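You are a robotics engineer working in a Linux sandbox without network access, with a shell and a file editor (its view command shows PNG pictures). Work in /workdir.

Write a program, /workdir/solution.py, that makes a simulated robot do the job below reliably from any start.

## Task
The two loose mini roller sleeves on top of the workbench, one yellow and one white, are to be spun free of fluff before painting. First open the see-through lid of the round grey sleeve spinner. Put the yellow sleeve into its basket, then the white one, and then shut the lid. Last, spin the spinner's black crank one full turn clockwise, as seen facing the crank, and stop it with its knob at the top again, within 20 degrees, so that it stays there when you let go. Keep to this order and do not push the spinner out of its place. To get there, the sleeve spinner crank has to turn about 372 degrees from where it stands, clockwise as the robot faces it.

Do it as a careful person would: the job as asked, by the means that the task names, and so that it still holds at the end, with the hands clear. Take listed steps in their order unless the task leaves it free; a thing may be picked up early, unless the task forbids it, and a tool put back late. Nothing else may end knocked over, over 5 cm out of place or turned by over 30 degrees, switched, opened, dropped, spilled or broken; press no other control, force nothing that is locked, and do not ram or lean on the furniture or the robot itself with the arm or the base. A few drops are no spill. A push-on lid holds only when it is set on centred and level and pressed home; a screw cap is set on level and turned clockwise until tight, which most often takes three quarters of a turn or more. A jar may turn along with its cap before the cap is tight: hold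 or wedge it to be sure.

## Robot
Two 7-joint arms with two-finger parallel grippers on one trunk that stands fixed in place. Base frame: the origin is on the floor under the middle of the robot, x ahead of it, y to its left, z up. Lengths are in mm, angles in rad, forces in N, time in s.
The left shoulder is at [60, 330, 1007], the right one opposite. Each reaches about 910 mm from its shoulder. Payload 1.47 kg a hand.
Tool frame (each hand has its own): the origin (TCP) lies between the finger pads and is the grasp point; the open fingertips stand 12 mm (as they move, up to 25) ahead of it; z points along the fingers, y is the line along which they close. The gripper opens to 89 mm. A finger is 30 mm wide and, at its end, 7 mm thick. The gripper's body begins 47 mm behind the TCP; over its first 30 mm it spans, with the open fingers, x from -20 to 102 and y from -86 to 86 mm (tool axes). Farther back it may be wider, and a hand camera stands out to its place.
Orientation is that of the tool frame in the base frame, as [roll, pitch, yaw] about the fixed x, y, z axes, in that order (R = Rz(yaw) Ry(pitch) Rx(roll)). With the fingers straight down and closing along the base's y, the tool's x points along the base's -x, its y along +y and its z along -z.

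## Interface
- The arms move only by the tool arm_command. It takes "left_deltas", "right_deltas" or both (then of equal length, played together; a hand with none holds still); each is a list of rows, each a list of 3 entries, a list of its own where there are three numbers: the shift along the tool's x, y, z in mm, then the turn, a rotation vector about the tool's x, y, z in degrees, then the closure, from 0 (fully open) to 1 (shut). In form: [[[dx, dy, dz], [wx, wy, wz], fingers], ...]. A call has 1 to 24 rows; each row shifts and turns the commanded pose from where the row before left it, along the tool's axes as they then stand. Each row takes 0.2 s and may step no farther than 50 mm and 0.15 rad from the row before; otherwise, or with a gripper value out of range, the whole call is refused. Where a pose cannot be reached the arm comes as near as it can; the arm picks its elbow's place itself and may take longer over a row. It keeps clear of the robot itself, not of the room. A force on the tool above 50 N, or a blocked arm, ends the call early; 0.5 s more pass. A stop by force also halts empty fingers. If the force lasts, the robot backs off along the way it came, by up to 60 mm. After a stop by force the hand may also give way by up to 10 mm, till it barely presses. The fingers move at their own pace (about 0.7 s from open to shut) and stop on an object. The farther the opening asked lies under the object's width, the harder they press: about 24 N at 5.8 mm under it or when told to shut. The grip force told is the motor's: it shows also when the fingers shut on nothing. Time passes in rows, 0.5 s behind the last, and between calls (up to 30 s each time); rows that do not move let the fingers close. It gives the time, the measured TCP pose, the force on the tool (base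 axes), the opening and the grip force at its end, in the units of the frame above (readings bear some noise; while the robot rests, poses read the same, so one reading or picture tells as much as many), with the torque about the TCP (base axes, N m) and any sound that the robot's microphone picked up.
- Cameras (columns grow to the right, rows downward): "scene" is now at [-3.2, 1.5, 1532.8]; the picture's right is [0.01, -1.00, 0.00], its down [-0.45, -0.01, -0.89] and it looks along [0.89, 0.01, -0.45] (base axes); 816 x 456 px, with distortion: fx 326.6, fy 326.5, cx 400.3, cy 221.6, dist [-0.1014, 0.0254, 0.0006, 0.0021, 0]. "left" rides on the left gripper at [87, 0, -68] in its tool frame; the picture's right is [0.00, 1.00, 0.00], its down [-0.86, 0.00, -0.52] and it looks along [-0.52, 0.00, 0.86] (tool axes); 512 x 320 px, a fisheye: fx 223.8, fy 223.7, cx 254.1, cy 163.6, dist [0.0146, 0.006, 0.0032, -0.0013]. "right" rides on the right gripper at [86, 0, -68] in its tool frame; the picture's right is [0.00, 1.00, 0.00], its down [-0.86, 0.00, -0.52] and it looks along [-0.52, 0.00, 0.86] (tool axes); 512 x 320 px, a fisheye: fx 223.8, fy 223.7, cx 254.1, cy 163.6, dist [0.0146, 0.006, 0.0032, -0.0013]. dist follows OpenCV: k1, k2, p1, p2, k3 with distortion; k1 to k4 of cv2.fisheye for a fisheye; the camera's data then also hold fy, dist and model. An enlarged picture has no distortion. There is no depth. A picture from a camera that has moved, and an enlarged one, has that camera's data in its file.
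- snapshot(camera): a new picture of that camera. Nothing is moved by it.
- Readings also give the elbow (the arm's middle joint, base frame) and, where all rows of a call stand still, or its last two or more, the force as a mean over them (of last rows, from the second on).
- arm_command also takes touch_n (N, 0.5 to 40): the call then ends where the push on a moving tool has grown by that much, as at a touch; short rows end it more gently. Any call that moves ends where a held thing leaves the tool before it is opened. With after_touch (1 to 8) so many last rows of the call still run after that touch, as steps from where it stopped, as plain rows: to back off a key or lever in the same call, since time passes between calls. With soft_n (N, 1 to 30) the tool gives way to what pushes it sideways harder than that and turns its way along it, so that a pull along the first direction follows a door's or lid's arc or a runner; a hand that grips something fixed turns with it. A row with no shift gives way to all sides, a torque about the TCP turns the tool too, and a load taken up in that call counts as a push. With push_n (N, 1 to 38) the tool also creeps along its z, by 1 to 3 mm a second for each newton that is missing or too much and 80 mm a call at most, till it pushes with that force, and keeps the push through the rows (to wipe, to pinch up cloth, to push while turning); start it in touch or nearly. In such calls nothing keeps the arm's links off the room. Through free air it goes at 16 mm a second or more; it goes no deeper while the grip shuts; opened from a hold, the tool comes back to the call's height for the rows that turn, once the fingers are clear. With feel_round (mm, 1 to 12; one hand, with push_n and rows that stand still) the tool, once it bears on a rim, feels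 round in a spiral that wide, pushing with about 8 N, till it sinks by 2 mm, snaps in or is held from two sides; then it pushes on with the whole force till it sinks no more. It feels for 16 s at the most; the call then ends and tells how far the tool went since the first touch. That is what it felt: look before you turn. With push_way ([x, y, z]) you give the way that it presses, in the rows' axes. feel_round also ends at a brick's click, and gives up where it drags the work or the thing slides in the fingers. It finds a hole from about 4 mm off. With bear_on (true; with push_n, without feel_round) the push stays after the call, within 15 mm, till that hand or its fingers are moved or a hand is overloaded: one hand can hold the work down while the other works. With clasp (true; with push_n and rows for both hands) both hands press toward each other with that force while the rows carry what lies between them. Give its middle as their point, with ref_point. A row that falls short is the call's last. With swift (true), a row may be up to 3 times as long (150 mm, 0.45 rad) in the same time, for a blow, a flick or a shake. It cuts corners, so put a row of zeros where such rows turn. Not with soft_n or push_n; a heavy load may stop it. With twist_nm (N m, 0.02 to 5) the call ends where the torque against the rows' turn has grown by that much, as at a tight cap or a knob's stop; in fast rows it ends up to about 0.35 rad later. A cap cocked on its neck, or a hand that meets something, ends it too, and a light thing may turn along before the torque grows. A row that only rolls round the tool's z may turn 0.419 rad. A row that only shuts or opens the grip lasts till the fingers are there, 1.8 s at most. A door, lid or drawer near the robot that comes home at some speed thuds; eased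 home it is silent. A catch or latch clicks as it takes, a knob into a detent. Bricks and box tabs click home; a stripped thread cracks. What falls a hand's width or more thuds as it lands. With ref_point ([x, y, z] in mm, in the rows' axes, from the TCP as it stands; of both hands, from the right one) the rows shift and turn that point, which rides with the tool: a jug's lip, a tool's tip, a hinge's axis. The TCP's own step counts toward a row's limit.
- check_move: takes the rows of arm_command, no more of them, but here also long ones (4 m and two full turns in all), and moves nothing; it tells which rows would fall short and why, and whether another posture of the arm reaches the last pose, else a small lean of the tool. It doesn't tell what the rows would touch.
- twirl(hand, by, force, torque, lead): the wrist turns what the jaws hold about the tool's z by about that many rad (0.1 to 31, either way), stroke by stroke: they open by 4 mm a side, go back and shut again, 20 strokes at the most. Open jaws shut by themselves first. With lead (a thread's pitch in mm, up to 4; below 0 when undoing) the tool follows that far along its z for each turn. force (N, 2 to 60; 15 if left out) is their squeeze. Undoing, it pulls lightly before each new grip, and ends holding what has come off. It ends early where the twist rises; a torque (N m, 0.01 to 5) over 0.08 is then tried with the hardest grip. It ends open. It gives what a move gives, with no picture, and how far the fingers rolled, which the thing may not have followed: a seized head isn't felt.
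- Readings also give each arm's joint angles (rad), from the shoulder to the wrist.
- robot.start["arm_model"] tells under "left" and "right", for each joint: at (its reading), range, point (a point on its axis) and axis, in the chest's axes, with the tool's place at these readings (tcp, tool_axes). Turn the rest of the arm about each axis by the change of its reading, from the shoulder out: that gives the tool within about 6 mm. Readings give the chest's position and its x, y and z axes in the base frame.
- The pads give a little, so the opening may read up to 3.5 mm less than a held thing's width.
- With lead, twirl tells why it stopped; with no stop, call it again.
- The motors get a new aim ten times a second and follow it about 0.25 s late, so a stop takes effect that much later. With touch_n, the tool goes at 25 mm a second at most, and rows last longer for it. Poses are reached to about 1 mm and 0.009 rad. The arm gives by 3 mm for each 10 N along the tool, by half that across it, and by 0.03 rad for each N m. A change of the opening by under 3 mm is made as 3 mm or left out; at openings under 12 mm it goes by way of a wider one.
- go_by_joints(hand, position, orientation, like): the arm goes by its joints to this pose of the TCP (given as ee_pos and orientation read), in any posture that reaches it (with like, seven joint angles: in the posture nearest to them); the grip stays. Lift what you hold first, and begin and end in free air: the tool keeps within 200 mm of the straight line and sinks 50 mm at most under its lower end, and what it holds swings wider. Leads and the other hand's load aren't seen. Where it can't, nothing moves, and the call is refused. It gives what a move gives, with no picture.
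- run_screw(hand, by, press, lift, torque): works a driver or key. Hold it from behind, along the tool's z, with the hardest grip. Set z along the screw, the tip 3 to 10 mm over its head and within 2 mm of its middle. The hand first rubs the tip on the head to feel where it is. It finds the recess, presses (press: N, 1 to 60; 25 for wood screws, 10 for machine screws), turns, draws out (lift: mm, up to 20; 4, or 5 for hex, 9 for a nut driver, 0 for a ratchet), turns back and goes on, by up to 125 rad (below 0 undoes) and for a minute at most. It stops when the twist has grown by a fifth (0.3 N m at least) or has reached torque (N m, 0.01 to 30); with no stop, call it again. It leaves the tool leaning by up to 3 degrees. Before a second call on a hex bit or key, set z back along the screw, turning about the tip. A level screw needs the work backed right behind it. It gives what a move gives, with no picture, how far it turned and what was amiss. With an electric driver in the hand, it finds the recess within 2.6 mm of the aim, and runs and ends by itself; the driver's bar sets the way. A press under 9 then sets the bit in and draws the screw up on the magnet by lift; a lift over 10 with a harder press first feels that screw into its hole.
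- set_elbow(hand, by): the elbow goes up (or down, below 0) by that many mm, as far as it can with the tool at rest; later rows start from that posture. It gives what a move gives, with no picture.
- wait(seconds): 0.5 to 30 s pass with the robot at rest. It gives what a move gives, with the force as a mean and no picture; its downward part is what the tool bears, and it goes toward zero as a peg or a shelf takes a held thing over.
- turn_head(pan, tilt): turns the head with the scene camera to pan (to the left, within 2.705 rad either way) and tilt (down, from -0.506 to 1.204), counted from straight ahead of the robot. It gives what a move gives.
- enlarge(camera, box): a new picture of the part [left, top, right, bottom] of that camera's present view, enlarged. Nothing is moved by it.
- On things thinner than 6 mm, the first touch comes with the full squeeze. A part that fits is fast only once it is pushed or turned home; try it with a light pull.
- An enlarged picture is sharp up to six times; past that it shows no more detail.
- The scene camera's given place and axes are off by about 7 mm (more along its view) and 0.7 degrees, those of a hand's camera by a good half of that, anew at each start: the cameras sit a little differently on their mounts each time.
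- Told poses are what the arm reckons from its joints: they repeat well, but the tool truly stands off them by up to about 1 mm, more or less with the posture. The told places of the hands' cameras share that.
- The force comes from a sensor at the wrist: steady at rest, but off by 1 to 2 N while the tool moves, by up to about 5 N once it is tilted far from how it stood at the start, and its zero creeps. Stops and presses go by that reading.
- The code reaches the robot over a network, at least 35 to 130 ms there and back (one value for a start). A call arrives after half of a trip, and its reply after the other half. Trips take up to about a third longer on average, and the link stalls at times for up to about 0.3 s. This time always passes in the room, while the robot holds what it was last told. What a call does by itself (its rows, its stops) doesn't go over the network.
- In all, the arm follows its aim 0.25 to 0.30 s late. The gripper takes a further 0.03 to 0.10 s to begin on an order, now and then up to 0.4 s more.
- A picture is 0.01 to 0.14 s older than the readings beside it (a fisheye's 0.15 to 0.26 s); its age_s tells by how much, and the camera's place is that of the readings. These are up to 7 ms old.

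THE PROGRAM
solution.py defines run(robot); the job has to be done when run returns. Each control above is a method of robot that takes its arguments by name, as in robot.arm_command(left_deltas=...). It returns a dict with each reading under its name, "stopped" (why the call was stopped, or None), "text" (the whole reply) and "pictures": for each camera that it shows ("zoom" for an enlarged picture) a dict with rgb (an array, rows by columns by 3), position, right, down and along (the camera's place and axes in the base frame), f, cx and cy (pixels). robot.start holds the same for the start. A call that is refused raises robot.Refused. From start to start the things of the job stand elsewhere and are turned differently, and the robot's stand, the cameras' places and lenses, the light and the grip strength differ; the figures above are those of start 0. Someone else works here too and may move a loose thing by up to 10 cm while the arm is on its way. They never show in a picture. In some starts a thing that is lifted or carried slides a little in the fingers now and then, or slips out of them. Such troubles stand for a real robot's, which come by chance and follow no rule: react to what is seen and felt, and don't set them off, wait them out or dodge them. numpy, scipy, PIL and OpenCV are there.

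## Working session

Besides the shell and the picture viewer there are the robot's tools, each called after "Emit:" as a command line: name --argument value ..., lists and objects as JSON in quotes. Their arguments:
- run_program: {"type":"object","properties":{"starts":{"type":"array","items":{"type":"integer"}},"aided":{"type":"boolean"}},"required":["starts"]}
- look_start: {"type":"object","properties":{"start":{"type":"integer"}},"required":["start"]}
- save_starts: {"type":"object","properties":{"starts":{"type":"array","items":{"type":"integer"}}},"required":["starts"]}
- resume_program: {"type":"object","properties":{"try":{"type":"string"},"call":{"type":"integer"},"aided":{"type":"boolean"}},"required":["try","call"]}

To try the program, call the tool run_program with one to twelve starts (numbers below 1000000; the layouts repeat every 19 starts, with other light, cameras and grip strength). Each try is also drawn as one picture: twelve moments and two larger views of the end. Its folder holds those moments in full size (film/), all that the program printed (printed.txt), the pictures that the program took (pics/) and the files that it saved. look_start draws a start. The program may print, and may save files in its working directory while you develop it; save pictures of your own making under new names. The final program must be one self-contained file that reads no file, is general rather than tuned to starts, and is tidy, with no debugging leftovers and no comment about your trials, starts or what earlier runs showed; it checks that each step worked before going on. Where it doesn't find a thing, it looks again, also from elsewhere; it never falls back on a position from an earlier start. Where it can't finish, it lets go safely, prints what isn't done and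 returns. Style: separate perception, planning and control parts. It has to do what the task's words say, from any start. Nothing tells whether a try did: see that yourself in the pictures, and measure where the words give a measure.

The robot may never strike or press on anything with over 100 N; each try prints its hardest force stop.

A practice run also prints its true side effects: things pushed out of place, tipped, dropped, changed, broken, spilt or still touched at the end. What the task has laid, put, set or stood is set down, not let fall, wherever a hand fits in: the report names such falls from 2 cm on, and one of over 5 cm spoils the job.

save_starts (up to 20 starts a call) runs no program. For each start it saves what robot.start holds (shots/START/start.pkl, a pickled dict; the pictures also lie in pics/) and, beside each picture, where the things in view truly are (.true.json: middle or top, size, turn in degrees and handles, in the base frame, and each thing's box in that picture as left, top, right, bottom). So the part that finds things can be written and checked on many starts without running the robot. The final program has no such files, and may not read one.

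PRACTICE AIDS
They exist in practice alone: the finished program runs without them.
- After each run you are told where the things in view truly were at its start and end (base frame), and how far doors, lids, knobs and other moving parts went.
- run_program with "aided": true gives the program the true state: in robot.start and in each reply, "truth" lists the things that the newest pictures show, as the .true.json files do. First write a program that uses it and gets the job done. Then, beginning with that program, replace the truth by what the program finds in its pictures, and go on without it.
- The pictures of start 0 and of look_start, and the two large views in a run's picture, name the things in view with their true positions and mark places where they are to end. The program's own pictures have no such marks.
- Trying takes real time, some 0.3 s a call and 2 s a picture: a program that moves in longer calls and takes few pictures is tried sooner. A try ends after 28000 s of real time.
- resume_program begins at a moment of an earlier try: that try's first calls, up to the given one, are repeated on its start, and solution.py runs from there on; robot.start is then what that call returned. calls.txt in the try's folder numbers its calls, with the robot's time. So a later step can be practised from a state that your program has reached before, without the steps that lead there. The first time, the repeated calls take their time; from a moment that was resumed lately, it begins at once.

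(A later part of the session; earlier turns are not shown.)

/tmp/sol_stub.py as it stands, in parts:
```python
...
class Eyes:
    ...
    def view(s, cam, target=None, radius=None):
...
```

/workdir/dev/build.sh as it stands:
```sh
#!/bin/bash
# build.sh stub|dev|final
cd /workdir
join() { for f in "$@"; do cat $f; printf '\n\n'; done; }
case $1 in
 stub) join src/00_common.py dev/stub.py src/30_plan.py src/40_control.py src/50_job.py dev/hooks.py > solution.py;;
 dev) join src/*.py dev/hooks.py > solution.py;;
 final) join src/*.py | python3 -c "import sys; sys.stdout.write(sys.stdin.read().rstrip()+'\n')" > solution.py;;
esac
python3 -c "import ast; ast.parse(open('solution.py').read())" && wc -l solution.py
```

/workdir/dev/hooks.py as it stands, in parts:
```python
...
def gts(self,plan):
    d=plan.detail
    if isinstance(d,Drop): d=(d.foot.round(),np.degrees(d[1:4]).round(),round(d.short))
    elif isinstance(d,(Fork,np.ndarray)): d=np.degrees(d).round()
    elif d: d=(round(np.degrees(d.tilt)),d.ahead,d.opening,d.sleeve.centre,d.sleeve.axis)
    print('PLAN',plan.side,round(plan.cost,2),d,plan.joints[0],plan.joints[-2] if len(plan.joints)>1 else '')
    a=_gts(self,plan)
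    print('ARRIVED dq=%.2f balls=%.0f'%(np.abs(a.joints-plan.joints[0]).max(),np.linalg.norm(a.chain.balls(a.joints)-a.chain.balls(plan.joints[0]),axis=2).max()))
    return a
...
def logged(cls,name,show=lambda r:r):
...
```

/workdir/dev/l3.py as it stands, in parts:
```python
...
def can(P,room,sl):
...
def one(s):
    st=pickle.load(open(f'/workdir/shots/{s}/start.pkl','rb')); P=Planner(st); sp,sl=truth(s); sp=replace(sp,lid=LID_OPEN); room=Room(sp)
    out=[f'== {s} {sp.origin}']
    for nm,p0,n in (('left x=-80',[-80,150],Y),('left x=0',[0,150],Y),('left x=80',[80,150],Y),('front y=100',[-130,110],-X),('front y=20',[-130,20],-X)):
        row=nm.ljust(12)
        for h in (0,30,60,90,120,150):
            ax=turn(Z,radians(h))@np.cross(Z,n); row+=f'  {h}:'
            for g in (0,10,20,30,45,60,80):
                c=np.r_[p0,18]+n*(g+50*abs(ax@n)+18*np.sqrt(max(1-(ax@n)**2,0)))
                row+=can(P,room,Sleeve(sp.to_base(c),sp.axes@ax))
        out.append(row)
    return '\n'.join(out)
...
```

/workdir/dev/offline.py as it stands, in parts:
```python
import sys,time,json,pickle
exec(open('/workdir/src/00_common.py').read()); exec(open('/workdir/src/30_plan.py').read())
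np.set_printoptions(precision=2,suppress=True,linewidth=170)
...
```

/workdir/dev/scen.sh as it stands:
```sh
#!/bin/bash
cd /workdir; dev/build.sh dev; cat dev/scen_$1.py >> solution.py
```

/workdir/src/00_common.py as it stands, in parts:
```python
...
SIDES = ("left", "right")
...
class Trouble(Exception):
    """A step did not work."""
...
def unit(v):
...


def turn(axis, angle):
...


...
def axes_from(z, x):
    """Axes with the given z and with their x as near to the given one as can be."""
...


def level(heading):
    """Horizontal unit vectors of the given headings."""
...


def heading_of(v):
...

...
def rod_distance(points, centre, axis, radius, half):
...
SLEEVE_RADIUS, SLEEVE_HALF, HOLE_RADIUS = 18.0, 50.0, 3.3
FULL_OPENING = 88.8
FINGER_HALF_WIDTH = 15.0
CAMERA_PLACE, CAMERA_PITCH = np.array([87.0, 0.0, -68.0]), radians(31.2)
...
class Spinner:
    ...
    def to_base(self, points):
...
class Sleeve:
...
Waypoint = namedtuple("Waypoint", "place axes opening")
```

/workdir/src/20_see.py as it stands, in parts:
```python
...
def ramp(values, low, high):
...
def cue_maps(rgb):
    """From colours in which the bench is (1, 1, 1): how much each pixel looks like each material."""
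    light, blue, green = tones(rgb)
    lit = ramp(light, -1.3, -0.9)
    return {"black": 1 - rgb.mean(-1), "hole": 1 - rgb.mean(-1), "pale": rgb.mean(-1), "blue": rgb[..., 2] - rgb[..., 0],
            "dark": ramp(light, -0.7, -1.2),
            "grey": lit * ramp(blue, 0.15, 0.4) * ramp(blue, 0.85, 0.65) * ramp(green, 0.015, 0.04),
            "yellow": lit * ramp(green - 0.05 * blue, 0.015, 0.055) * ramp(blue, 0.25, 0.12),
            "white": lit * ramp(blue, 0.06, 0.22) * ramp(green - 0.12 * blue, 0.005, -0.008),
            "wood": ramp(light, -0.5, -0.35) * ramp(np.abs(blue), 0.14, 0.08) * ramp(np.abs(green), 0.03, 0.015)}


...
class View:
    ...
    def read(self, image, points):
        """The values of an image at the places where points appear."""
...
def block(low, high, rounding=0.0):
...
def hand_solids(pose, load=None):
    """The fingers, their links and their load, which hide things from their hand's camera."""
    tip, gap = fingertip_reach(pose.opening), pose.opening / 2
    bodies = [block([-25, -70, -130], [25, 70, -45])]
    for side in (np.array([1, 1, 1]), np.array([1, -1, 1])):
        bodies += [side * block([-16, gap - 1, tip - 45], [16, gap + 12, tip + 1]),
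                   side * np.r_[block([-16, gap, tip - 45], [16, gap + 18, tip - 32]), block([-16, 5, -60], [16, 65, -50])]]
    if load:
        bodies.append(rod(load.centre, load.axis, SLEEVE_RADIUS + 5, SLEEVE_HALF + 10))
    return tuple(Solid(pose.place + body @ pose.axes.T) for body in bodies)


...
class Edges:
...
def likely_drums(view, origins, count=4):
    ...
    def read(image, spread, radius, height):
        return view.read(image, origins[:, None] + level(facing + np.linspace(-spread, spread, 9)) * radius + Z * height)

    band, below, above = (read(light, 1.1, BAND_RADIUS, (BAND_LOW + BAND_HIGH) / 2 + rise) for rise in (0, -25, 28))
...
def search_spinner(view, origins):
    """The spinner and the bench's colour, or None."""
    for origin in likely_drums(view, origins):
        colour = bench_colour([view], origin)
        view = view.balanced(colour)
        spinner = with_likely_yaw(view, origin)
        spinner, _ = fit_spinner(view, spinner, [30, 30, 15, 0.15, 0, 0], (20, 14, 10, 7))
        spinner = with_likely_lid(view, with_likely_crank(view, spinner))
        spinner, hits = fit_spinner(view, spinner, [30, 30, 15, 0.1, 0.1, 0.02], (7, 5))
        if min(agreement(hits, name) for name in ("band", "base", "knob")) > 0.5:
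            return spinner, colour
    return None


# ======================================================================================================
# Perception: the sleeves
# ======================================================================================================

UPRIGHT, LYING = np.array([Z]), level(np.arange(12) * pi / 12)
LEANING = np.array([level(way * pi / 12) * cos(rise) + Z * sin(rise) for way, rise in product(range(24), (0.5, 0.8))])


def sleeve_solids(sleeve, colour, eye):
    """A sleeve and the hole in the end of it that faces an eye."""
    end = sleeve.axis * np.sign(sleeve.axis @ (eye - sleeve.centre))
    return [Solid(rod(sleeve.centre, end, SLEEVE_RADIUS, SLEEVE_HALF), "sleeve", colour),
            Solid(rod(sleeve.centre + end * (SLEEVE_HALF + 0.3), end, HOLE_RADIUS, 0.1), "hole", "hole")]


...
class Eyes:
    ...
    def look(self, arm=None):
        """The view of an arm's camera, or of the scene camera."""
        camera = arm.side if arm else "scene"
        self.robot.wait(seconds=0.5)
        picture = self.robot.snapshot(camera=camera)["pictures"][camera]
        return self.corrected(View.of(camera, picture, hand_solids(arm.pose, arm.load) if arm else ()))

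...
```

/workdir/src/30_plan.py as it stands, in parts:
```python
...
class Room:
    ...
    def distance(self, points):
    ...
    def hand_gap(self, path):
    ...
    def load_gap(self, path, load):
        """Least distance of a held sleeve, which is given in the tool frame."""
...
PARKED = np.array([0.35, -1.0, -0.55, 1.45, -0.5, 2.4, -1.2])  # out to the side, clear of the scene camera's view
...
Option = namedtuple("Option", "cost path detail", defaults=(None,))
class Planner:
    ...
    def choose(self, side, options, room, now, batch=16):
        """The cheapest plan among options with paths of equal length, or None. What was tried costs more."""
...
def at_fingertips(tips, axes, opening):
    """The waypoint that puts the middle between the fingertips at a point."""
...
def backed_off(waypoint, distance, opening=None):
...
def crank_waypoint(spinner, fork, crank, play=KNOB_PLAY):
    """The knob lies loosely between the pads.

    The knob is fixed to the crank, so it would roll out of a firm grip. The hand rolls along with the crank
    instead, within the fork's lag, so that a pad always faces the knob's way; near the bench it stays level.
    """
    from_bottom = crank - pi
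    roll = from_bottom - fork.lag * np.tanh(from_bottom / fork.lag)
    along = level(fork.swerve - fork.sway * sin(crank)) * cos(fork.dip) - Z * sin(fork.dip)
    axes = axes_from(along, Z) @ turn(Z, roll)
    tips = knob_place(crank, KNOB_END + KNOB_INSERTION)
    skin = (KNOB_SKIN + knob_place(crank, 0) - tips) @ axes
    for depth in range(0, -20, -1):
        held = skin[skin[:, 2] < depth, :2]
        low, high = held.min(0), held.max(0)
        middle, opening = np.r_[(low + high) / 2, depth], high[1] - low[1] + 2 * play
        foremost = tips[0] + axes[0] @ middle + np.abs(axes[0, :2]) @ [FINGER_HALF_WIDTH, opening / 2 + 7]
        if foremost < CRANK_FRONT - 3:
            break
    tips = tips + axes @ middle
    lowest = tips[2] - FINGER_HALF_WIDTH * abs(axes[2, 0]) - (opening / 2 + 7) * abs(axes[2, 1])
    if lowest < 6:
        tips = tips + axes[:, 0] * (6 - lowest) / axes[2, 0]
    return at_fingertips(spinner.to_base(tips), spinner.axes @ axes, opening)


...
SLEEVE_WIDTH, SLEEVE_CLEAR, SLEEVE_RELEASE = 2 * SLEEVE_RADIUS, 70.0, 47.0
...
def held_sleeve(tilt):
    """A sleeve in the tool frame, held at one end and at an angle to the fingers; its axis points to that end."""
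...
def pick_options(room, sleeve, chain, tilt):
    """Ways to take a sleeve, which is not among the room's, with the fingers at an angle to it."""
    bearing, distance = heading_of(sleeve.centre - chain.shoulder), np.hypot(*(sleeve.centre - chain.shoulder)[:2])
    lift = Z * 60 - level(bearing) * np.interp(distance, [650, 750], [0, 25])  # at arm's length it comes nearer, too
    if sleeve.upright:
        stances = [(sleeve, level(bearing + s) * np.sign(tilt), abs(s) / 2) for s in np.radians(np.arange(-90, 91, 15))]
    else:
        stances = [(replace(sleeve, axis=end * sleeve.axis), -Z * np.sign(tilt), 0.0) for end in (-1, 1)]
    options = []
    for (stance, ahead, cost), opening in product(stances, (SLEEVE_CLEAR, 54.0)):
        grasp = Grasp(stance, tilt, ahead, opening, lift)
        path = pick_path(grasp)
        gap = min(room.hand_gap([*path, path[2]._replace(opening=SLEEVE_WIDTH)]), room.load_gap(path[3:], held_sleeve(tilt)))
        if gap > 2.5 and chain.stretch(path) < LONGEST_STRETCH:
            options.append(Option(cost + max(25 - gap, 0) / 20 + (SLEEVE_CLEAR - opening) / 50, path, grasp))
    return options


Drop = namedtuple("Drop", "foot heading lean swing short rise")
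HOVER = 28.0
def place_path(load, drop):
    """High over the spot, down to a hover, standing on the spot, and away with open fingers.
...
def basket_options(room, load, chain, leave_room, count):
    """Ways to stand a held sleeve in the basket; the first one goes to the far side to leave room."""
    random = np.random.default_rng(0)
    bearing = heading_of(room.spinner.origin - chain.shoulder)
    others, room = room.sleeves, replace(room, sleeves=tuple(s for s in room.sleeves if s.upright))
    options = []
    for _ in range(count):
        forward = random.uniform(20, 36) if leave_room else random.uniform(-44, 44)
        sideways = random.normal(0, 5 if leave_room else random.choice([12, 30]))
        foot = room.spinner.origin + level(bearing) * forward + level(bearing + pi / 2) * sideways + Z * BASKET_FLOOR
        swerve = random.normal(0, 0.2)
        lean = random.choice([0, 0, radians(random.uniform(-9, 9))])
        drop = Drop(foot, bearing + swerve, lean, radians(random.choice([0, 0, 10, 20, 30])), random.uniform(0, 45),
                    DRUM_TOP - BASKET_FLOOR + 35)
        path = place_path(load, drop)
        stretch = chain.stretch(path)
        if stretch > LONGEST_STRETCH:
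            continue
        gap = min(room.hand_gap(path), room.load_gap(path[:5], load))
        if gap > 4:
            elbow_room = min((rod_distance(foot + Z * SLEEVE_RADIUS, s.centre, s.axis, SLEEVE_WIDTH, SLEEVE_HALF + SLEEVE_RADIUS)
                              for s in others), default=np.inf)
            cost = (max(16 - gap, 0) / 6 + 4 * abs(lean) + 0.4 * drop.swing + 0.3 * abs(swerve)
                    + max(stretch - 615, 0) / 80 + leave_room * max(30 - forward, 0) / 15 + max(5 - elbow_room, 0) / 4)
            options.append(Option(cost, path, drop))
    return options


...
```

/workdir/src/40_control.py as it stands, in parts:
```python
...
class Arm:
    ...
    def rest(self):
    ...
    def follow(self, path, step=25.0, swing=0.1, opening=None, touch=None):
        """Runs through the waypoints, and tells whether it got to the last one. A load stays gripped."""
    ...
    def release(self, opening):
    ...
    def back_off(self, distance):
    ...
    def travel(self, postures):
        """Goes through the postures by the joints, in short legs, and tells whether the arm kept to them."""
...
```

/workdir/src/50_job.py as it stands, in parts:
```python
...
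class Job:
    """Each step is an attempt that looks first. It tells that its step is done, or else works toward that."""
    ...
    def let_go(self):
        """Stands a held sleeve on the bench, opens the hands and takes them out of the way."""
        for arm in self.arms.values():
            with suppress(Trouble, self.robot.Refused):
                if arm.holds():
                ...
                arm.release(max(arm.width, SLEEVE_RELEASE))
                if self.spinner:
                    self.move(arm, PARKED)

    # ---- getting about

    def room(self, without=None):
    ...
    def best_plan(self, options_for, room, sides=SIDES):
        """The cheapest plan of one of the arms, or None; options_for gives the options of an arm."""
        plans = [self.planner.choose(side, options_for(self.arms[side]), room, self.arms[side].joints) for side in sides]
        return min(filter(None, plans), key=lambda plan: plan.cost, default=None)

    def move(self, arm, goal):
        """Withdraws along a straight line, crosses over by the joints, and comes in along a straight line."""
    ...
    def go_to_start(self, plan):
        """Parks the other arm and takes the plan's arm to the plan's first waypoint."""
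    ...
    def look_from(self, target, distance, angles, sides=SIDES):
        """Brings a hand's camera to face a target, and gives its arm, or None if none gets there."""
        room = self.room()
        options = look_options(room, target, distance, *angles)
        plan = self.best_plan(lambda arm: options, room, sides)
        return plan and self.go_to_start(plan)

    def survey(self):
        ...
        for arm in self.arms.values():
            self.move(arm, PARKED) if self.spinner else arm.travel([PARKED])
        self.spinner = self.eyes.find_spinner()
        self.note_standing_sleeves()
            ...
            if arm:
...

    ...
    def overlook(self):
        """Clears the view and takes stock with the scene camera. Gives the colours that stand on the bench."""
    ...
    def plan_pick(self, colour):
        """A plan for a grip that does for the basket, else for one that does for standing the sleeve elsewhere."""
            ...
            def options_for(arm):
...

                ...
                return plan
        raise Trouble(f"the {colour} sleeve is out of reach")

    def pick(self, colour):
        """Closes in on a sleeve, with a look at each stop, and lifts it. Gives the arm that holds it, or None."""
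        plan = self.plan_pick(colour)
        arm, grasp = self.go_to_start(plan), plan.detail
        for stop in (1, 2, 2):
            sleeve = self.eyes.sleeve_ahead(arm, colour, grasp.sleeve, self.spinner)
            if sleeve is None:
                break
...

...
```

```bash
cd /workdir && python3 - <<'EOF'
def edit(p,pairs):
    s=open(p).read()
    for a,b in pairs:
        assert s.count(a)==1,(p,a,s.count(a)); s=s.replace(a,b)
    open(p,'w').write(s)
edit('src/20_see.py',[
('''    lit = ramp(light, -1.3, -0.9)
    return {"black": 1 - rgb.mean(-1), "hole": 1 - rgb.mean(-1), "pale": rgb.mean(-1), "blue": rgb[..., 2] - rgb[..., 0],
''','''    lit, pale = ramp(light, -1.3, -0.9), rgb.mean(-1)
    return {"black": 1 - pale, "hole": 1 - pale, "pale": pale, "blue": rgb[..., 2] - rgb[..., 0],
'''),
('''    bodies = [block([-25, -70, -130], [25, 70, -45])]
    for side in (np.array([1, 1, 1]), np.array([1, -1, 1])):
        bodies += [side * block([-16, gap - 1, tip - 45], [16, gap + 12, tip + 1]),
                   side * np.r_[block([-16, gap, tip - 45], [16, gap + 18, tip - 32]), block([-16, 5, -60], [16, 65, -50])]]
''','''    finger = block([-16, gap - 1, tip - 45], [16, gap + 12, tip + 1])
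    link = np.r_[block([-16, gap, tip - 45], [16, gap + 18, tip - 32]), block([-16, 5, -60], [16, 65, -50])]
    bodies = [block([-25, -70, -130], [25, 70, -45]), finger, link, finger * [1, -1, 1], link * [1, -1, 1]]
'''),
('''        return view.read(image, origins[:, None] + level(facing + np.linspace(-spread, spread, 9)) * radius + Z * height)
''','''        arc = level(facing + np.linspace(-spread, spread, 9)) * radius + Z * height
        return view.read(image, origins[:, None] + arc)
'''),
('''        self.robot.wait(seconds=0.5)
        picture''','''        self.robot.wait(seconds=0.5)  # pictures lag behind the motion
        picture'''),
])
edit('src/30_plan.py',[
('''        gap = min(room.hand_gap([*path, path[2]._replace(opening=SLEEVE_WIDTH)]), room.load_gap(path[3:], held_sleeve(tilt)))
''','''        gripping = path[2]._replace(opening=SLEEVE_WIDTH)
        gap = min(room.hand_gap([*path, gripping]), room.load_gap(path[3:], held_sleeve(tilt)))
'''),
('''    others, room = room.sleeves, replace(room, sleeves=tuple(s for s in room.sleeves if s.upright))
    options = []
''','''    others, room = room.sleeves, replace(room, sleeves=tuple(s for s in room.sleeves if s.upright))

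    def crowding(foot):
        """A fallen sleeve may be brushed aside, but it is better left alone."""
        gaps = [rod_distance(foot + Z * SLEEVE_RADIUS, s.centre, s.axis, SLEEVE_WIDTH, SLEEVE_HALF + SLEEVE_RADIUS)
                for s in others]
        return 5 - min([5, *gaps])

    options = []
'''),
('''            elbow_room = min((rod_distance(foot + Z * SLEEVE_RADIUS, s.centre, s.axis, SLEEVE_WIDTH, SLEEVE_HALF + SLEEVE_RADIUS)
                              for s in others), default=np.inf)
''',''),
("max(5 - elbow_room, 0) / 4)","crowding(foot) / 4)"),
('''Drop = namedtuple(''','''ROLL_STROKE = 26.0


def roll_path(sleeve, way, axes):
    """Stand-off, over a lying sleeve, on it, a stroke that rolls it along a way under the shut fingers, and up."""
    edge = axes[:, 0] * np.sign(axes[:, 0] @ way)
    top = sleeve.centre + unit(Z - edge * edge[2]) * SLEEVE_RADIUS + Z * FINGER_THICKNESS * abs(axes[2, 1])
    begin, end = top - edge * ROLL_STROKE / 2, top + (edge / 2 + way) * ROLL_STROKE
    over, *stroke = (at_fingertips(tips, axes, 0.0) for tips in (begin + Z * 12, begin, end, end + Z * 40))
    return [backed_off(over, 70), over, *stroke]


def roll_options(room, sleeve, chain):
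    """Ways to roll a lying sleeve, which is not among the room's, into the open and toward an arm."""
    def clearance(centre):
        return room.distance(centre + Z * 40 + np.linspace(-SLEEVE_HALF, SLEEVE_HALF, 5)[:, None] * sleeve.axis).min()

    options = []
    for way in (np.cross(sleeve.axis, Z), np.cross(Z, sleeve.axis)):
        onward = sleeve.centre + way * 2 * ROLL_STROKE
        gain = clearance(onward) - clearance(sleeve.centre)
        for lean, slant, facing in product(np.radians([0, 10, 20, 30]), np.radians(range(-60, 61, 15)), (-1, 1)):
            axes = turn(np.cross(Z, way), lean) @ turn(way, slant) @ axes_from(-Z, way * facing)
            path = roll_path(sleeve, way, axes)
            gap = room.hand_gap(path)
            if gain > -3 and gap > 2.5:
                cost = np.linalg.norm(onward - chain.shoulder) / 100 - gain / 15 + 2 * lean + abs(slant) / 2
                options.append(Option(cost + max(15 - gap, 0) / 15, path))
    return options


Drop = namedtuple('''),
("opening / 2 + 7]\n        if foremost","opening / 2 + FINGER_THICKNESS]\n        if foremost"),
("(opening / 2 + 7) * abs(axes[2, 1])","(opening / 2 + FINGER_THICKNESS) * abs(axes[2, 1])"),
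])
edit('src/00_common.py',[("FINGER_HALF_WIDTH = 15.0","FINGER_HALF_WIDTH, FINGER_THICKNESS = 15.0, 7.0")])
edit('src/50_job.py',[
('''        plans = [self.planner.choose(side, options_for(self.arms[side]), room, self.arms[side].joints) for side in sides]
''','''        arms = [self.arms[side] for side in sides]
        plans = [self.planner.choose(arm.side, options_for(arm), room, arm.joints) for arm in arms]
'''),
('''        room = self.room()
        return self.best_plan(lambda _: basket_options(room, load, arm.chain, not self.in_basket, count), room, [arm.side])
''','''        room = self.room()
        options = basket_options(room, load, arm.chain, not self.in_basket, count)
        return self.best_plan(lambda _: options, room, [arm.side])
'''),
('''            self.move(arm, PARKED) if self.spinner else arm.travel([PARKED])
''','''            if self.spinner:
                self.move(arm, PARKED)
            else:
                arm.travel([PARKED])
'''),
('''        raise Trouble(f"the {colour} sleeve is out of reach")

''','''        return None

    def roll_into_reach(self, colour):
        """Rolls a lying sleeve a little way under the fingertips, where the hand has no room to take it."""
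        room, sleeve = self.room(without=colour), self.on_bench[colour]
        plan = None if sleeve.upright else self.best_plan(lambda arm: roll_options(room, sleeve, arm.chain), room)
        if plan is None:
            raise Trouble(f"the {colour} sleeve is out of reach")
        arm = self.go_to_start(plan)
        _, over, begin, end, clear = plan.path
        if arm.follow([over], step=15, touch=6):
            arm.follow([begin._replace(place=begin.place - Z * 6)], step=2, touch=3)
            if arm.stopped:
                arm.follow([end._replace(place=end.place + arm.place - begin.place)], step=4, touch=20)
        arm.follow([clear._replace(place=arm.place + clear.place - end.place)], step=15)

'''),
('''        plan = self.plan_pick(colour)
        arm, grasp''','''        plan = self.plan_pick(colour)
        if plan is None:
            self.roll_into_reach(colour)
            return None
        arm, grasp'''),
])
EOF
cat > dev/l4.py <<'EOF'
exec(open('/workdir/dev/l3.py').read().split('def one')[0])
def solve(P,room,sl):
    for k in range(6):
        c=can(P,room,sl)
        if c!='.': return str(k)
        pl=[P.choose(side,roll_options(room,sl,P.chains[side]),room,PARKED) for side in SIDES]
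        pl=min(filter(None,pl),key=lambda p:p.cost,default=None)
        if not pl: return '.'
        d=pl.path[3].place-pl.path[2].place; d[2]=0
        sl=Sleeve(sl.centre+unit(d)*ROLL_STROKE,sl.axis)
    return 'x'
exec('def one'+open('/workdir/dev/l3.py').read().split('def one')[1].replace('row+=can(','row+=solve(').replace('(0,10,20,30,45,60,80)','(0,15,40,80)'))
EOF
time OMP_NUM_THREADS=1 python3 dev/l4.py 0 8 13 18
```

```text
== 0 [ 640. -100.  880.]
left x=-80    0:2100  30:1000  60:1000  90:3000  120:1000  150:1000
left x=0      0:3210  30:2210  60:1000  90:x000  120:1000  150:1000
left x=80     0:3210  30:2210  60:3331  90:0000  120:0000  150:0000
front y=100   0:1100  30:1100  60:2000  90:3000  120:1000  150:2210
front y=20    0:..20  30:1100  60:2100  90:5400  120:2100  150:1100
== 8 [ 690. -100.  880.]
left x=-80    0:2100  30:1110  60:1000  90:3000  120:1000  150:1000
left x=0      0:3210  30:2210  60:2221  90:x000  120:0000  150:0000
left x=80     0:3210  30:2210  60:5541  90:1111  120:0000  150:0000
front y=100   0:1100  30:1100  60:2000  90:3000  120:1000  150:2210
front y=20    0:..20  30:1100  60:2100  90:4400  120:2100  150:1100
== 13 [ 346.78 -559.07  880.  ]
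left x=-80    0:2100  30:1000  60:1000  90:3000  120:0000  150:0000
left x=0      0:3210  30:1000  60:1000  90:x000  120:1000  150:0000
left x=80     0:3210  30:1000  60:1000  90:x000  120:1000  150:1000
front y=100   0:1100  30:0000  60:0000  90:0000  120:1110  150:2210
front y=20    0:..20  30:0000  60:000.  90:2xx2  120:.442  150:..21
== 18 [594.07 381.78 880.  ]
left x=-80    0:2100  30:1000  60:1000  90:3000  120:1000  150:1000
left x=0      0:3210  30:1000  60:1000  90:x000  120:1000  150:1000
left x=80     0:3210  30:1000  60:1000  90:x000  120:1000  150:1000
front y=100   0:1100  30:1100  60:0000  90:0000  120:0000  150:2200
front y=20    0:..20  30:0000  60:1000  90:3000  120:1000  150:0000
real	2m0.729s
user	3m36.151s
sys	0m0.391s
```

```bash
cd /workdir && python3 - <<'EOF'
p='src/30_plan.py'; s=open(p).read()
a='''        stances = [(replace(sleeve, axis=end * sleeve.axis), -Z * np.sign(tilt), 0.0) for end in (-1, 1)]
'''
s=s.replace(a,a+'''        lift += 10 * level(heading_of(sleeve.centre - room.spinner.origin))
''')
open(p,'w').write(s)
EOF
cat > dev/scen_wall.py <<'EOF'

# scenario: the yellow sleeve is laid down along the base, close to it
_put=Job.put_in
def put(self,colour):
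    if colour=='yellow' and not hasattr(self,'done_wall'):
        self.done_wall=True
        self.overlook(); arm=self.pick(colour)
        if arm is None: del self.done_wall; return False
        sp=self.spinner; room=self.room(); opts=[]
        for y in (176,180,186,192):
          for x in (-100,-80,-60):
            for sw in (-40,-20,0,20,40,-60,-80):
                foot=sp.to_base([x,y,0]); drop=Drop(foot,sp.yaw+radians(sw),0.,0.,0.,150.); path=place_path(arm.load,drop)
                if min(room.hand_gap(path),room.load_gap(path[:5],arm.load))>2: opts.append(Option((y-176)/3+abs(sw)/200+abs(x+80)/100,path,drop))
        plan=self.best_plan(lambda _:opts,room,[arm.side])
        self.go_to_start(plan); arm.follow(plan.path[1:5],step=15,touch=6); arm.follow([plan.path[5]._replace(place=plan.path[5].place-Z*20)],step=2,touch=3)
        p=arm.pose; way=sp.axes@X
        # tip it over along the wall
        piv=plan.detail.foot+way*18; R=turn(np.cross(Z,way),radians(30))
        arm.follow([Waypoint(piv+R@(p.place-piv)+Z*2,R@p.axes,p.opening)],step=8)
        arm.release(47); arm.rest(); arm.rest(); arm.back_off(100)
        self.lifted.add(colour)
        return False
    return _put(self,colour)
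Job.put_in=put
_steps=Job.steps
Job.steps=lambda self:_steps(self)[:3]
logged(Job,'roll_into_reach')
EOF
sed -i "s/    elif d: d=(round/    elif isinstance(d,Grasp): d=(round/" dev/hooks.py; dev/scen.sh wall
```

```text
1951 solution.py
```

Emit:
run_program --starts '[0,18]' --aided true

```text
start 0: the program ran to its end; ended at 710 s after 514 calls; force stops 0; side effects: none; picture: runs/023_start0/film.png
truly, at the start (base frame, mm): sleeve spinner lid middle [640.0, -89.0, 1112.0], turned to -0.0 degrees (shut 0.0, open 100.0); new mini sleeve middle [632.0, 286.0, 930.0], turned 51.0 degrees; new mini sleeve middle [665.0, 363.0, 930.0], turned 146.0 degrees; sleeve spinner crank middle [481.0, -72.0, 993.0], turned to 168.0 degrees (shut 0.0, open 360.0); sleeve spinner basket middle [640.0, -100.0, 1014.0], turned to 1008.0 degrees (shut 0.0, open 360.0)
truly, at the end (base frame, mm): sleeve spinner lid middle [640.0, -244.0, 1255.0], turned to 96.7 degrees (shut 0.0, open 100.0); new mini sleeve middle [620.0, 141.0, 897.0], turned 104.0 degrees; new mini sleeve middle [665.0, 363.0, 930.0], turned 146.0 degrees; sleeve spinner crank middle [481.0, -72.0, 993.0], turned to 168.0 degrees (shut 0.0, open 360.0)
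truly, parts that move: sleeve spinner lid turns from 0 (shut) to 100 (open) degrees: -0 at the start, -0 to 96.7 on the way, 96.7 at the end; sleeve spinner crank turns from 0 (shut) to 360 (open) degrees: 168 at the start, 168 to 168 on the way, 168 at the end; sleeve spinner basket turns from 0 (shut) to 360 (open) degrees: 1008 at the start, 1007.8 to 1008 on the way, 1007.8 at the end; sleeve spinner basket turns from 0 (shut) to 360 (open) degrees: 1008 at the start, 1007.8 to 1008 on the way, 1007.8 at the end; batten frame left screw shank slides from 0 (shut) to 12 (open) mm: 0 at the start, 0 to 0 on the way, 0 at the end; batten frame right screw shank slides from 0 (shut) to 12 (open) mm: 0 at the start, 0 to 0 on the way, 0 at the end; batten frame left screw turns from 0 (shut) to 1440 (open) degrees: -0 at the start, -0 to -0 on the way, -0 at the end; batten frame right screw turns from 0 (shut) to 1440 (open) degrees: -0 at the start, -0 to -0 on the way, -0 at the end
NOTE sleeve_in_basket ['yellow'] None
NOTE search ('yellow',)
NOTE pick ['yellow'] None
NOTE search ('yellow',)
NOTE pick ['yellow'] None
NOTE search ('yellow',)
NOTE pick ['yellow'] None
NOTE search ('yellow',)
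NOTE pick ['yellow'] None
NOTE search ('yellow',)
NOTE pick ['yellow'] None
NOTE search ('yellow',)
NOTE pick ['yellow'] None
NOTE search ('yellow',)
NOTE pick ['yellow'] None
NOTE search ('yellow',)
NOTE pick ['yellow'] None
NOTE sleeve_ahead ['yellow'] None
NOTE pick ['yellow'] None
NOTE sleeve_ahead ['yellow'] None
NOTE pick ['yellow'] None
NOTE search ('yellow',)
NOTE pick ['yellow'] None
NOTE search ('yellow',)
NOTE pick ['yellow'] None
NOTE sleeve_ahead ['yellow'] None
NOTE pick ['yellow'] None
Not done: putting the yellow sleeve in. Reason: the attempts did not lead to it.
NOTE calls 514 t 709.6 cpu 90

start 18: the program ran to its end; ended at 882 s after 659 calls; force stops 0; side effects: none; picture: runs/023_start18/film.png
truly, at the start (base frame, mm): sleeve spinner lid middle [586.0, 390.0, 1112.0], turned to -0.0 degrees (shut 0.0, open 100.0); new mini sleeve middle [320.0, 643.0, 930.0], turned -100.0 degrees; new mini sleeve middle [213.0, 514.0, 930.0], turned -130.0 degrees; sleeve spinner crank middle [462.0, 289.0, 993.0], turned to 168.0 degrees (shut 0.0, open 360.0); sleeve spinner basket middle [594.0, 382.0, 1014.0], turned to 1008.0 degrees (shut 0.0, open 360.0); sleeve spinner middle [590.0, 385.0, 994.0], turned -135.0 degrees
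truly, at the end (base frame, mm): sleeve spinner lid middle [695.0, 281.0, 1256.0], turned to 96.4 degrees (shut 0.0, open 100.0); new mini sleeve middle [465.0, 504.0, 897.0], turned 136.0 degrees; new mini sleeve middle [213.0, 514.0, 930.0], turned -130.0 degrees; sleeve spinner crank middle [462.0, 289.0, 993.0], turned to 168.0 degrees (shut 0.0, open 360.0)
truly, parts that move: sleeve spinner lid turns from 0 (shut) to 100 (open) degrees: -0 at the start, -0 to 96.4 on the way, 96.4 at the end; sleeve spinner crank turns from 0 (shut) to 360 (open) degrees: 168 at the start, 168 to 168 on the way, 168 at the end; sleeve spinner basket turns from 0 (shut) to 360 (open) degrees: 1008 at the start, 1007.8 to 1008 on the way, 1007.8 at the end; sleeve spinner basket turns from 0 (shut) to 360 (open) degrees: 1008 at the start, 1007.8 to 1008 on the way, 1007.8 at the end; batten frame left screw turns from 0 (shut) to 1440 (open) degrees: -0 at the start, -0 to -0 on the way, -0 at the end; batten frame left screw shank slides from 0 (shut) to 12 (open) mm: 0 at the start, 0 to 0 on the way, 0 at the end; batten frame right screw turns from 0 (shut) to 1440 (open) degrees: -0 at the start, -0 to -0 on the way, -0 at the end; batten frame right screw shank slides from 0 (shut) to 12 (open) mm: 0 at the start, 0 to 0 on the way, 0 at the end
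NOTE sleeve_in_basket ['yellow'] None
NOTE search ('yellow',)
NOTE pick ['yellow'] None
NOTE search ('yellow',)
NOTE pick ['yellow'] None
NOTE search ('yellow',)
NOTE pick ['yellow'] None
NOTE search ('yellow',)
NOTE pick ['yellow'] None
NOTE search ('yellow',)
NOTE pick ['yellow'] None
NOTE search ('yellow',)
NOTE pick ['yellow'] None
NOTE search ('yellow',)
NOTE pick ['yellow'] None
NOTE search ('yellow',)
NOTE pick ['yellow'] None
NOTE search ('yellow',)
NOTE pick ['yellow'] None
NOTE search ('yellow',)
NOTE pick ['yellow'] None
NOTE search ('yellow',)
NOTE pick ['yellow'] None
NOTE search ('yellow',)
NOTE pick ['yellow'] None
NOTE search ('yellow',)
NOTE pick ['yellow'] None
Not done: putting the yellow sleeve in. Reason: the attempts did not lead to it.
NOTE calls 659 t 882.0 cpu 82
```

```bash
cd /workdir && for r in 023_start0 023_start18; do echo == $r; grep -nE "roll_into_reach|PLAN|sleeve_on_bench|= pick|FIT|standing_sleeve \['yellow" runs/$r/log.txt | grep -vE "go_by_joints|glide|snapshot|wait " | cut -c1-230 | sed -n 20,75p; done
```

```text
== 023_start0
138:PLAN left 1.0 (30, array([0.98, 0.18, 0.  ]), 70.0, array([627.29, 282.88, 930.54]), array([0., 0., 1.])) [ 0.37 -0.21 -0.2   2.2  -0.34  0.68  0.56] [ 0.35  0.03 -0.25  2.19 -0.33  0.43  0.55]
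147:   FIT left yellow [629.71 283.77 930.54] [0. 0. 1.] 1.69
153:   FIT left yellow [630.32 283.78 930.54] [0. 0. 1.] 1.71
159:   FIT left yellow [630.94 283.79 930.54] [0. 0. 1.] 1.7
165:  = pick ['yellow'] left
166:PLAN left 0.6 (array([558.,  75., 881.]), array([-80.,   0.,   0.]), 0) [ 0.39  0.05 -0.1   1.66  0.5   1.22 -1.24] [ 0.38  0.06 -0.11  1.97  0.59  0.96 -1.43]
191:   FIT scene yellow [599.06  83.18 930.54] [0. 0. 1.] 0.8
193:   FIT scene yellow [1293.2   179.98  930.54] [0. 0. 1.] 0.24
195:   FIT scene yellow [619.55  86.55 930.54] [0. 0. 1.] 0.59
196:  = standing_sleeve ['yellow'] None
198:   FIT scene white [659.97 359.7  930.54] [0. 0. 1.] 1.44
200:PLAN right 0.26 None [ 0.57 -0.27  0.11  2.04 -0.81  0.87  1.22] 
214:PLAN right 0.48 None [ 0.64 -0.14  0.32  2.21 -1.45  0.72  1.87] 
223:155 t=None cpu=21 enlarge enlarge<sleeve_on_bench<g<search<g<put_in lid96.7 sl[632, 89, 898]t90 sl[665, 363, 930]t0 crank168.0 sp[640, -95, 994]y-180.0
224:156 t=None cpu=21 enlarge enlarge<best_sleeve<sleeve_on_bench<g<search<g lid96.7 sl[632, 89, 898]t90 sl[665, 363, 930]t0 crank168.0 sp[640, -95, 994]y-180.0
225:   FIT right yellow [631.97  89.11 898.54] [0.97 0.24 0.  ] 1.47
226:  = sleeve_on_bench ['yellow'] Sleeve(centre=array([631.97,  89.11, 898.54]), axis=array([0.97, 0.24, 0.  ]))
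229:PLAN left 4.69 None [ 0.69  0.45 -0.47  1.36  0.36  1.31  2.  ] [ 0.68  0.41 -0.48  1.66  0.39  1.06  1.88]
239:166 t=229.6 cpu=24 arm_command follow<go_to_start<gts<roll_into_reach<g<pick l p=[629.8, 95.7, 1024.3] F=[0.0, 0.1, 0.2] w=0.0 q=[ 0.64  0.44 -0.4   1.36  0.33  1.3   2.02]
241:167 t=233.1 cpu=24 arm_command follow<roll_into_reach<g<pick<g<put_in l p=[633.0, 83.6, 955.0] F=[-0.1, 0.2, 0.3] w=0.0 q=[ 0.68  0.49 -0.42  1.48  0.38  1.14  1.98]
242:168 t=235.5 cpu=24 arm_command follow<roll_into_reach<g<pick<g<put_in l p=[633.4, 83.7, 941.0] F=[0.0, 0.5, 0.1] w=0.0 q=[ 0.68  0.5  -0.42  1.51  0.39  1.1   1.97] STOPPED stopped in row 9 (left hand): the force on the tool c
243:169 t=239.5 cpu=24 arm_command follow<roll_into_reach<g<pick<g<put_in l p=[620.4, 133.8, 936.4] F=[-0.4, 0.8, -0.1] w=0.0 q=[ 0.65  0.41 -0.44  1.66  0.38  1.06  1.89]
244:170 t=240.7 cpu=24 arm_command follow<roll_into_reach<g<pick<g<put_in l p=[620.3, 133.6, 976.0] F=[0.1, 0.2, -0.2] w=0.0 q=[ 0.66  0.37 -0.45  1.59  0.34  1.14  1.93]
245:  = roll_into_reach ['yellow'] None
246:  = pick ['yellow'] None
259:   FIT scene yellow [598.83  82.16 930.54] [0. 0. 1.] 0.8
261:   FIT scene yellow [1292.19  179.97  930.54] [0. 0. 1.] 0.24
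263:   FIT scene yellow [619.09  86.11 930.54] [0. 0. 1.] 0.62
264:  = standing_sleeve ['yellow'] None
266:   FIT scene white [659.98 359.69 930.54] [0. 0. 1.] 1.44
268:PLAN left 0.37 None [ 0.39 -0.29  0.29  2.18 -0.83  0.76  1.32] 
277:189 t=None cpu=26 enlarge enlarge<sleeve_on_bench<g<search<g<put_in lid96.7 sl[632, 89, 897]t90 sl[665, 363, 930]t0 crank168.0 sp[640, -95, 994]y-180.0
278:190 t=None cpu=26 enlarge enlarge<best_sleeve<sleeve_on_bench<g<search<g lid96.7 sl[632, 89, 897]t90 sl[665, 363, 930]t0 crank168.0 sp[640, -95, 994]y-180.0
279:   FIT left yellow [631.53  89.11 898.54] [0.98 0.22 0.  ] 1.1
280:191 t=None cpu=27 enlarge enlarge<best_sleeve<sleeve_on_bench<g<search<g lid96.7 sl[632, 89, 897]t90 sl[665, 363, 930]t0 crank168.0 sp[640, -95, 994]y-180.0
281:   FIT left yellow [606.07  83.01 898.54] [0.97 0.23 0.  ] 0.78
282:192 t=None cpu=27 enlarge enlarge<best_sleeve<sleeve_on_bench<g<search<g lid96.7 sl[632, 89, 897]t90 sl[665, 363, 930]t0 crank168.0 sp[640, -95, 994]y-180.0
283:   FIT left yellow [593.53  79.28 930.54] [0. 0. 1.] 0.64
284:193 t=None cpu=27 enlarge enlarge<best_sleeve<sleeve_on_bench<g<search<g lid96.7 sl[632, 89, 897]t90 sl[665, 363, 930]t0 crank168.0 sp[640, -95, 994]y-180.0
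285:   FIT left yellow [625.81  86.58 930.54] [0. 0. 1.] 0.87
286:  = sleeve_on_bench ['yellow'] Sleeve(centre=array([631.53,  89.11, 898.54]), axis=array([0.98, 0.22, 0.  ]))
289:PLAN left 5.56 None [ 0.33  0.17  0.1   1.77 -0.05  0.88  2.26] [ 0.26  0.22  0.08  1.96 -0.02  0.65  2.17]
294:198 t=271.2 cpu=28 arm_command follow<go_to_start<gts<roll_into_reach<g<pick l p=[606.6, 90.5, 1021.4] F=[0.1, 0.0, -0.1] w=0.0 q=[ 0.39  0.17  0.04  1.78 -0.04  0.87  2.25]
296:199 t=274.6 cpu=28 arm_command follow<roll_into_reach<g<pick<g<put_in l p=[626.3, 82.8, 955.6] F=[0.0, 0.1, 0.2] w=0.0 q=[ 0.33  0.29  0.09  1.8  -0.07  0.74  2.27]
297:200 t=277.1 cpu=28 arm_command follow<roll_into_reach<g<pick<g<put_in l p=[626.1, 82.2, 941.6] F=[0.3, 0.4, -0.4] w=0.0 q=[ 0.34  0.31  0.09  1.82 -0.07  0.7   2.28] STOPPED stopped in row 9 (left hand): the force on the tool 
298:201 t=280.3 cpu=28 arm_command follow<roll_into_reach<g<pick<g<put_in l p=[615.3, 133.4, 936.7] F=[-0.1, 0.3, 0.3] w=0.0 q=[ 0.27  0.22  0.07  1.96 -0.02  0.64  2.17]
299:202 t=281.8 cpu=28 arm_command follow<roll_into_reach<g<pick<g<put_in l p=[615.0, 133.0, 976.7] F=[0.1, 0.1, -0.1] w=0.0 q=[ 0.26  0.17  0.08  1.91 -0.    0.74  2.15]
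300:  = roll_into_reach ['yellow'] None
301:  = pick ['yellow'] None
314:   FIT scene yellow [599.22  82.28 930.54] [0. 0. 1.] 0.79
316:   FIT scene yellow [1294.07  180.    930.54] [0. 0. 1.] 0.23
318:   FIT scene yellow [586.41  83.53 930.54] [0. 0. 1.] 0.77
319:  = standing_sleeve ['yellow'] None
321:   FIT scene white [659.99 359.71 930.54] [0. 0. 1.] 1.45
323:PLAN left 0.87 None [ 1.09 -0.17 -0.54  1.91 -0.44  0.83  0.61] 
331:220 t=None cpu=30 enlarge enlarge<sleeve_on_bench<g<search<g<put_in lid96.7 sl[632, 89, 897]t90 sl[665, 363, 930]t0 crank168.0 sp[640, -95, 994]y-180.0
== 023_start18
147:PLAN left 0.78 (30, array([0.64, 0.77, 0.  ]), 70.0, array([318.83, 639.75, 930.22]), array([0., 0., 1.])) [-0.11 -1.05 -0.55  2.63 -0.76  1.05  0.6 ] [-0.07 -0.79 -0.8   2.69 -0.94  0.69  0.68]
156:   FIT left yellow [320.02 642.54 930.22] [0. 0. 1.] 1.68
162:   FIT left yellow [320.52 642.88 930.22] [0. 0. 1.] 1.68
168:   FIT left yellow [321.11 644.17 930.22] [0. 0. 1.] 1.65
174:  = pick ['yellow'] left
175:PLAN left 0.6 (array([413., 450., 880.]), array([-35.,   0.,   0.]), 0) [ 0.24 -0.73 -0.6   2.26  0.02  1.19 -0.91] [ 0.19 -0.77 -0.72  2.57 -0.03  0.92 -1.04]
199:   FIT scene yellow [441.24 481.76 930.22] [0. 0. 1.] 0.66
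201:   FIT scene yellow [-20.88 555.76 930.22] [0. 0. 1.] 0.62
203:   FIT scene yellow [ 511.41 -132.38  930.22] [0. 0. 1.] 0.62
204:  = standing_sleeve ['yellow'] None
206:   FIT scene white [211.88 511.91 930.22] [0. 0. 1.] 1.49
208:PLAN left 0.26 None [-0.1  -0.62  0.27  2.32 -0.58  0.8   1.02] 
221:PLAN left 0.07 None [-0.17 -1.05  0.19  2.68 -0.57  0.92  1.03] 
229:161 t=None cpu=21 enlarge enlarge<sleeve_on_bench<g<search<g<put_in lid96.4 sl[465, 504, 898]t90 sl[213, 514, 930]t0 crank168.0 sp[590, 385, 994]y-135.0
230:162 t=None cpu=21 enlarge enlarge<best_sleeve<sleeve_on_bench<g<search<g lid96.4 sl[465, 504, 898]t90 sl[213, 514, 930]t0 crank168.0 sp[590, 385, 994]y-135.0
231:   FIT left yellow [465.58 506.04 898.22] [0.69 0.72 0.  ] 1.3
232:  = sleeve_on_bench ['yellow'] Sleeve(centre=array([465.58, 506.04, 898.22]), axis=array([0.69, 0.72, 0.  ]))
235:PLAN left 3.59 None [-0.43 -0.17 -0.07  2.09  0.17  1.18  1.82] [-0.47 -0.14 -0.11  2.29  0.19  0.95  1.68]
242:169 t=227.9 cpu=22 arm_command follow<go_to_start<gts<roll_into_reach<g<pick l p=[461.4, 510.2, 1022.7] F=[-0.1, 0.3, 0.1] w=0.0 q=[-0.38 -0.17 -0.11  2.08  0.16  1.18  1.82]
244:170 t=231.3 cpu=22 arm_command follow<roll_into_reach<g<pick<g<put_in l p=[469.7, 502.5, 953.7] F=[0.3, -0.2, 0.1] w=0.0 q=[-0.37 -0.11 -0.1   2.23  0.19  0.97  1.8 ]
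245:171 t=233.9 cpu=22 arm_command follow<roll_into_reach<g<pick<g<put_in l p=[469.9, 502.4, 940.1] F=[0.1, 0.1, 0.1] w=0.0 q=[-0.37 -0.09 -0.1   2.25  0.19  0.94  1.8 ] STOPPED stopped in row 9 (left hand): the force on the tool 
246:172 t=237.1 cpu=22 arm_command follow<roll_into_reach<g<pick<g<put_in l p=[432.5, 538.3, 935.4] F=[-0.2, -0.2, -0.1] w=0.0 q=[-0.42 -0.14 -0.16  2.3   0.19  0.94  1.69]
247:173 t=238.4 cpu=22 arm_command follow<roll_into_reach<g<pick<g<put_in l p=[432.6, 538.0, 975.5] F=[0.0, 0.0, -0.1] w=0.0 q=[-0.42 -0.17 -0.16  2.22  0.16  1.07  1.72]
248:  = roll_into_reach ['yellow'] None
249:  = pick ['yellow'] None
263:   FIT scene yellow [427.17 472.33 930.22] [0. 0. 1.] 0.69
265:   FIT scene yellow [ 520.25 -136.62  930.22] [0. 0. 1.] 0.71
267:   FIT scene yellow [755.54 804.54 930.22] [0. 0. 1.] 0.29
268:  = standing_sleeve ['yellow'] None
270:   FIT scene white [211.8  511.89 930.22] [0. 0. 1.] 1.49
272:PLAN left 0.82 None [ 0.36 -0.88 -0.41  2.37 -0.72  1.11  0.74] 
280:192 t=None cpu=25 enlarge enlarge<sleeve_on_bench<g<search<g<put_in lid96.4 sl[465, 504, 897]t90 sl[213, 514, 930]t0 crank168.0 sp[590, 385, 994]y-135.0
281:193 t=None cpu=25 enlarge enlarge<best_sleeve<sleeve_on_bench<g<search<g lid96.4 sl[465, 504, 897]t90 sl[213, 514, 930]t0 crank168.0 sp[590, 385, 994]y-135.0
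282:   FIT left yellow [463.54 507.48 898.22] [0.65 0.76 0.  ] 1.01
283:194 t=None cpu=25 enlarge enlarge<best_sleeve<sleeve_on_bench<g<search<g lid96.4 sl[465, 504, 897]t90 sl[213, 514, 930]t0 crank168.0 sp[590, 385, 994]y-135.0
284:   FIT left yellow [489.02 527.46 898.22] [0.81 0.58 0.  ] 0.62
285:195 t=None cpu=25 enlarge enlarge<best_sleeve<sleeve_on_bench<g<search<g lid96.4 sl[465, 504, 897]t90 sl[213, 514, 930]t0 crank168.0 sp[590, 385, 994]y-135.0
286:   FIT left yellow [442.12 479.04 930.22] [0. 0. 1.] 0.56
287:196 t=None cpu=25 enlarge enlarge<best_sleeve<sleeve_on_bench<g<search<g lid96.4 sl[465, 504, 897]t90 sl[213, 514, 930]t0 crank168.0 sp[590, 385, 994]y-135.0
288:   FIT left yellow [483.57 524.33 930.22] [0. 0. 1.] 0.51
289:  = sleeve_on_bench ['yellow'] Sleeve(centre=array([463.54, 507.48, 898.22]), axis=array([0.65, 0.76, 0.  ]))
292:PLAN left 3.98 None [ 0.65 -0.81 -1.15  2.27 -0.29  1.04  2.12] [ 0.68 -0.8  -1.34  2.41 -0.36  0.84  2.04]
298:202 t=270.4 cpu=26 arm_command follow<go_to_start<gts<roll_into_reach<g<pick l p=[429.1, 536.7, 1014.8] F=[-0.1, 0.3, 0.6] w=0.0 q=[ 0.6  -0.74 -1.12  2.27 -0.21  1.03  2.06]
300:203 t=273.9 cpu=26 arm_command follow<roll_into_reach<g<pick<g<put_in l p=[455.9, 514.3, 953.9] F=[0.2, 0.1, 0.7] w=0.0 q=[ 0.74 -0.67 -1.27  2.37 -0.21  0.81  2.05]
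301:204 t=276.6 cpu=26 arm_command follow<roll_into_reach<g<pick<g<put_in l p=[456.2, 514.6, 937.3] F=[0.0, 0.0, 0.8] w=0.0 q=[ 0.76 -0.66 -1.31  2.4  -0.2   0.76  2.02] STOPPED stopped in row 10 (left hand): the force on the tool
302:205 t=279.9 cpu=26 arm_command follow<roll_into_reach<g<pick<g<put_in l p=[419.7, 545.2, 924.0] F=[0.1, 0.0, 0.7] w=0.0 q=[ 0.65 -0.71 -1.33  2.43 -0.24  0.8   1.93]
303:206 t=281.1 cpu=26 arm_command follow<roll_into_reach<g<pick<g<put_in l p=[419.5, 545.8, 964.7] F=[0.4, 0.1, 1.0] w=0.0 q=[ 0.6  -0.73 -1.22  2.36 -0.22  0.91  1.97]
304:  = roll_into_reach ['yellow'] None
305:  = pick ['yellow'] None
318:   FIT scene yellow [427.54 473.05 930.22] [0. 0. 1.] 0.71
320:   FIT scene yellow [454.97 499.34 930.22] [0. 0. 1.] 0.49
322:   FIT scene yellow [ 522.28 -136.79  930.22] [0. 0. 1.] 0.57
323:  = standing_sleeve ['yellow'] None
325:   FIT scene white [211.84 511.89 930.22] [0. 0. 1.] 1.49
327:PLAN right 0.83 None [ 1.08  0.46  0.17  1.51 -1.5   0.4   1.6 ] 
337:226 t=None cpu=29 enlarge enlarge<sleeve_on_bench<g<search<g<put_in lid96.4 sl[465, 504, 897]t90 sl[213, 514, 930]t0 crank168.0 sp[590, 385, 994]y-135.0
```

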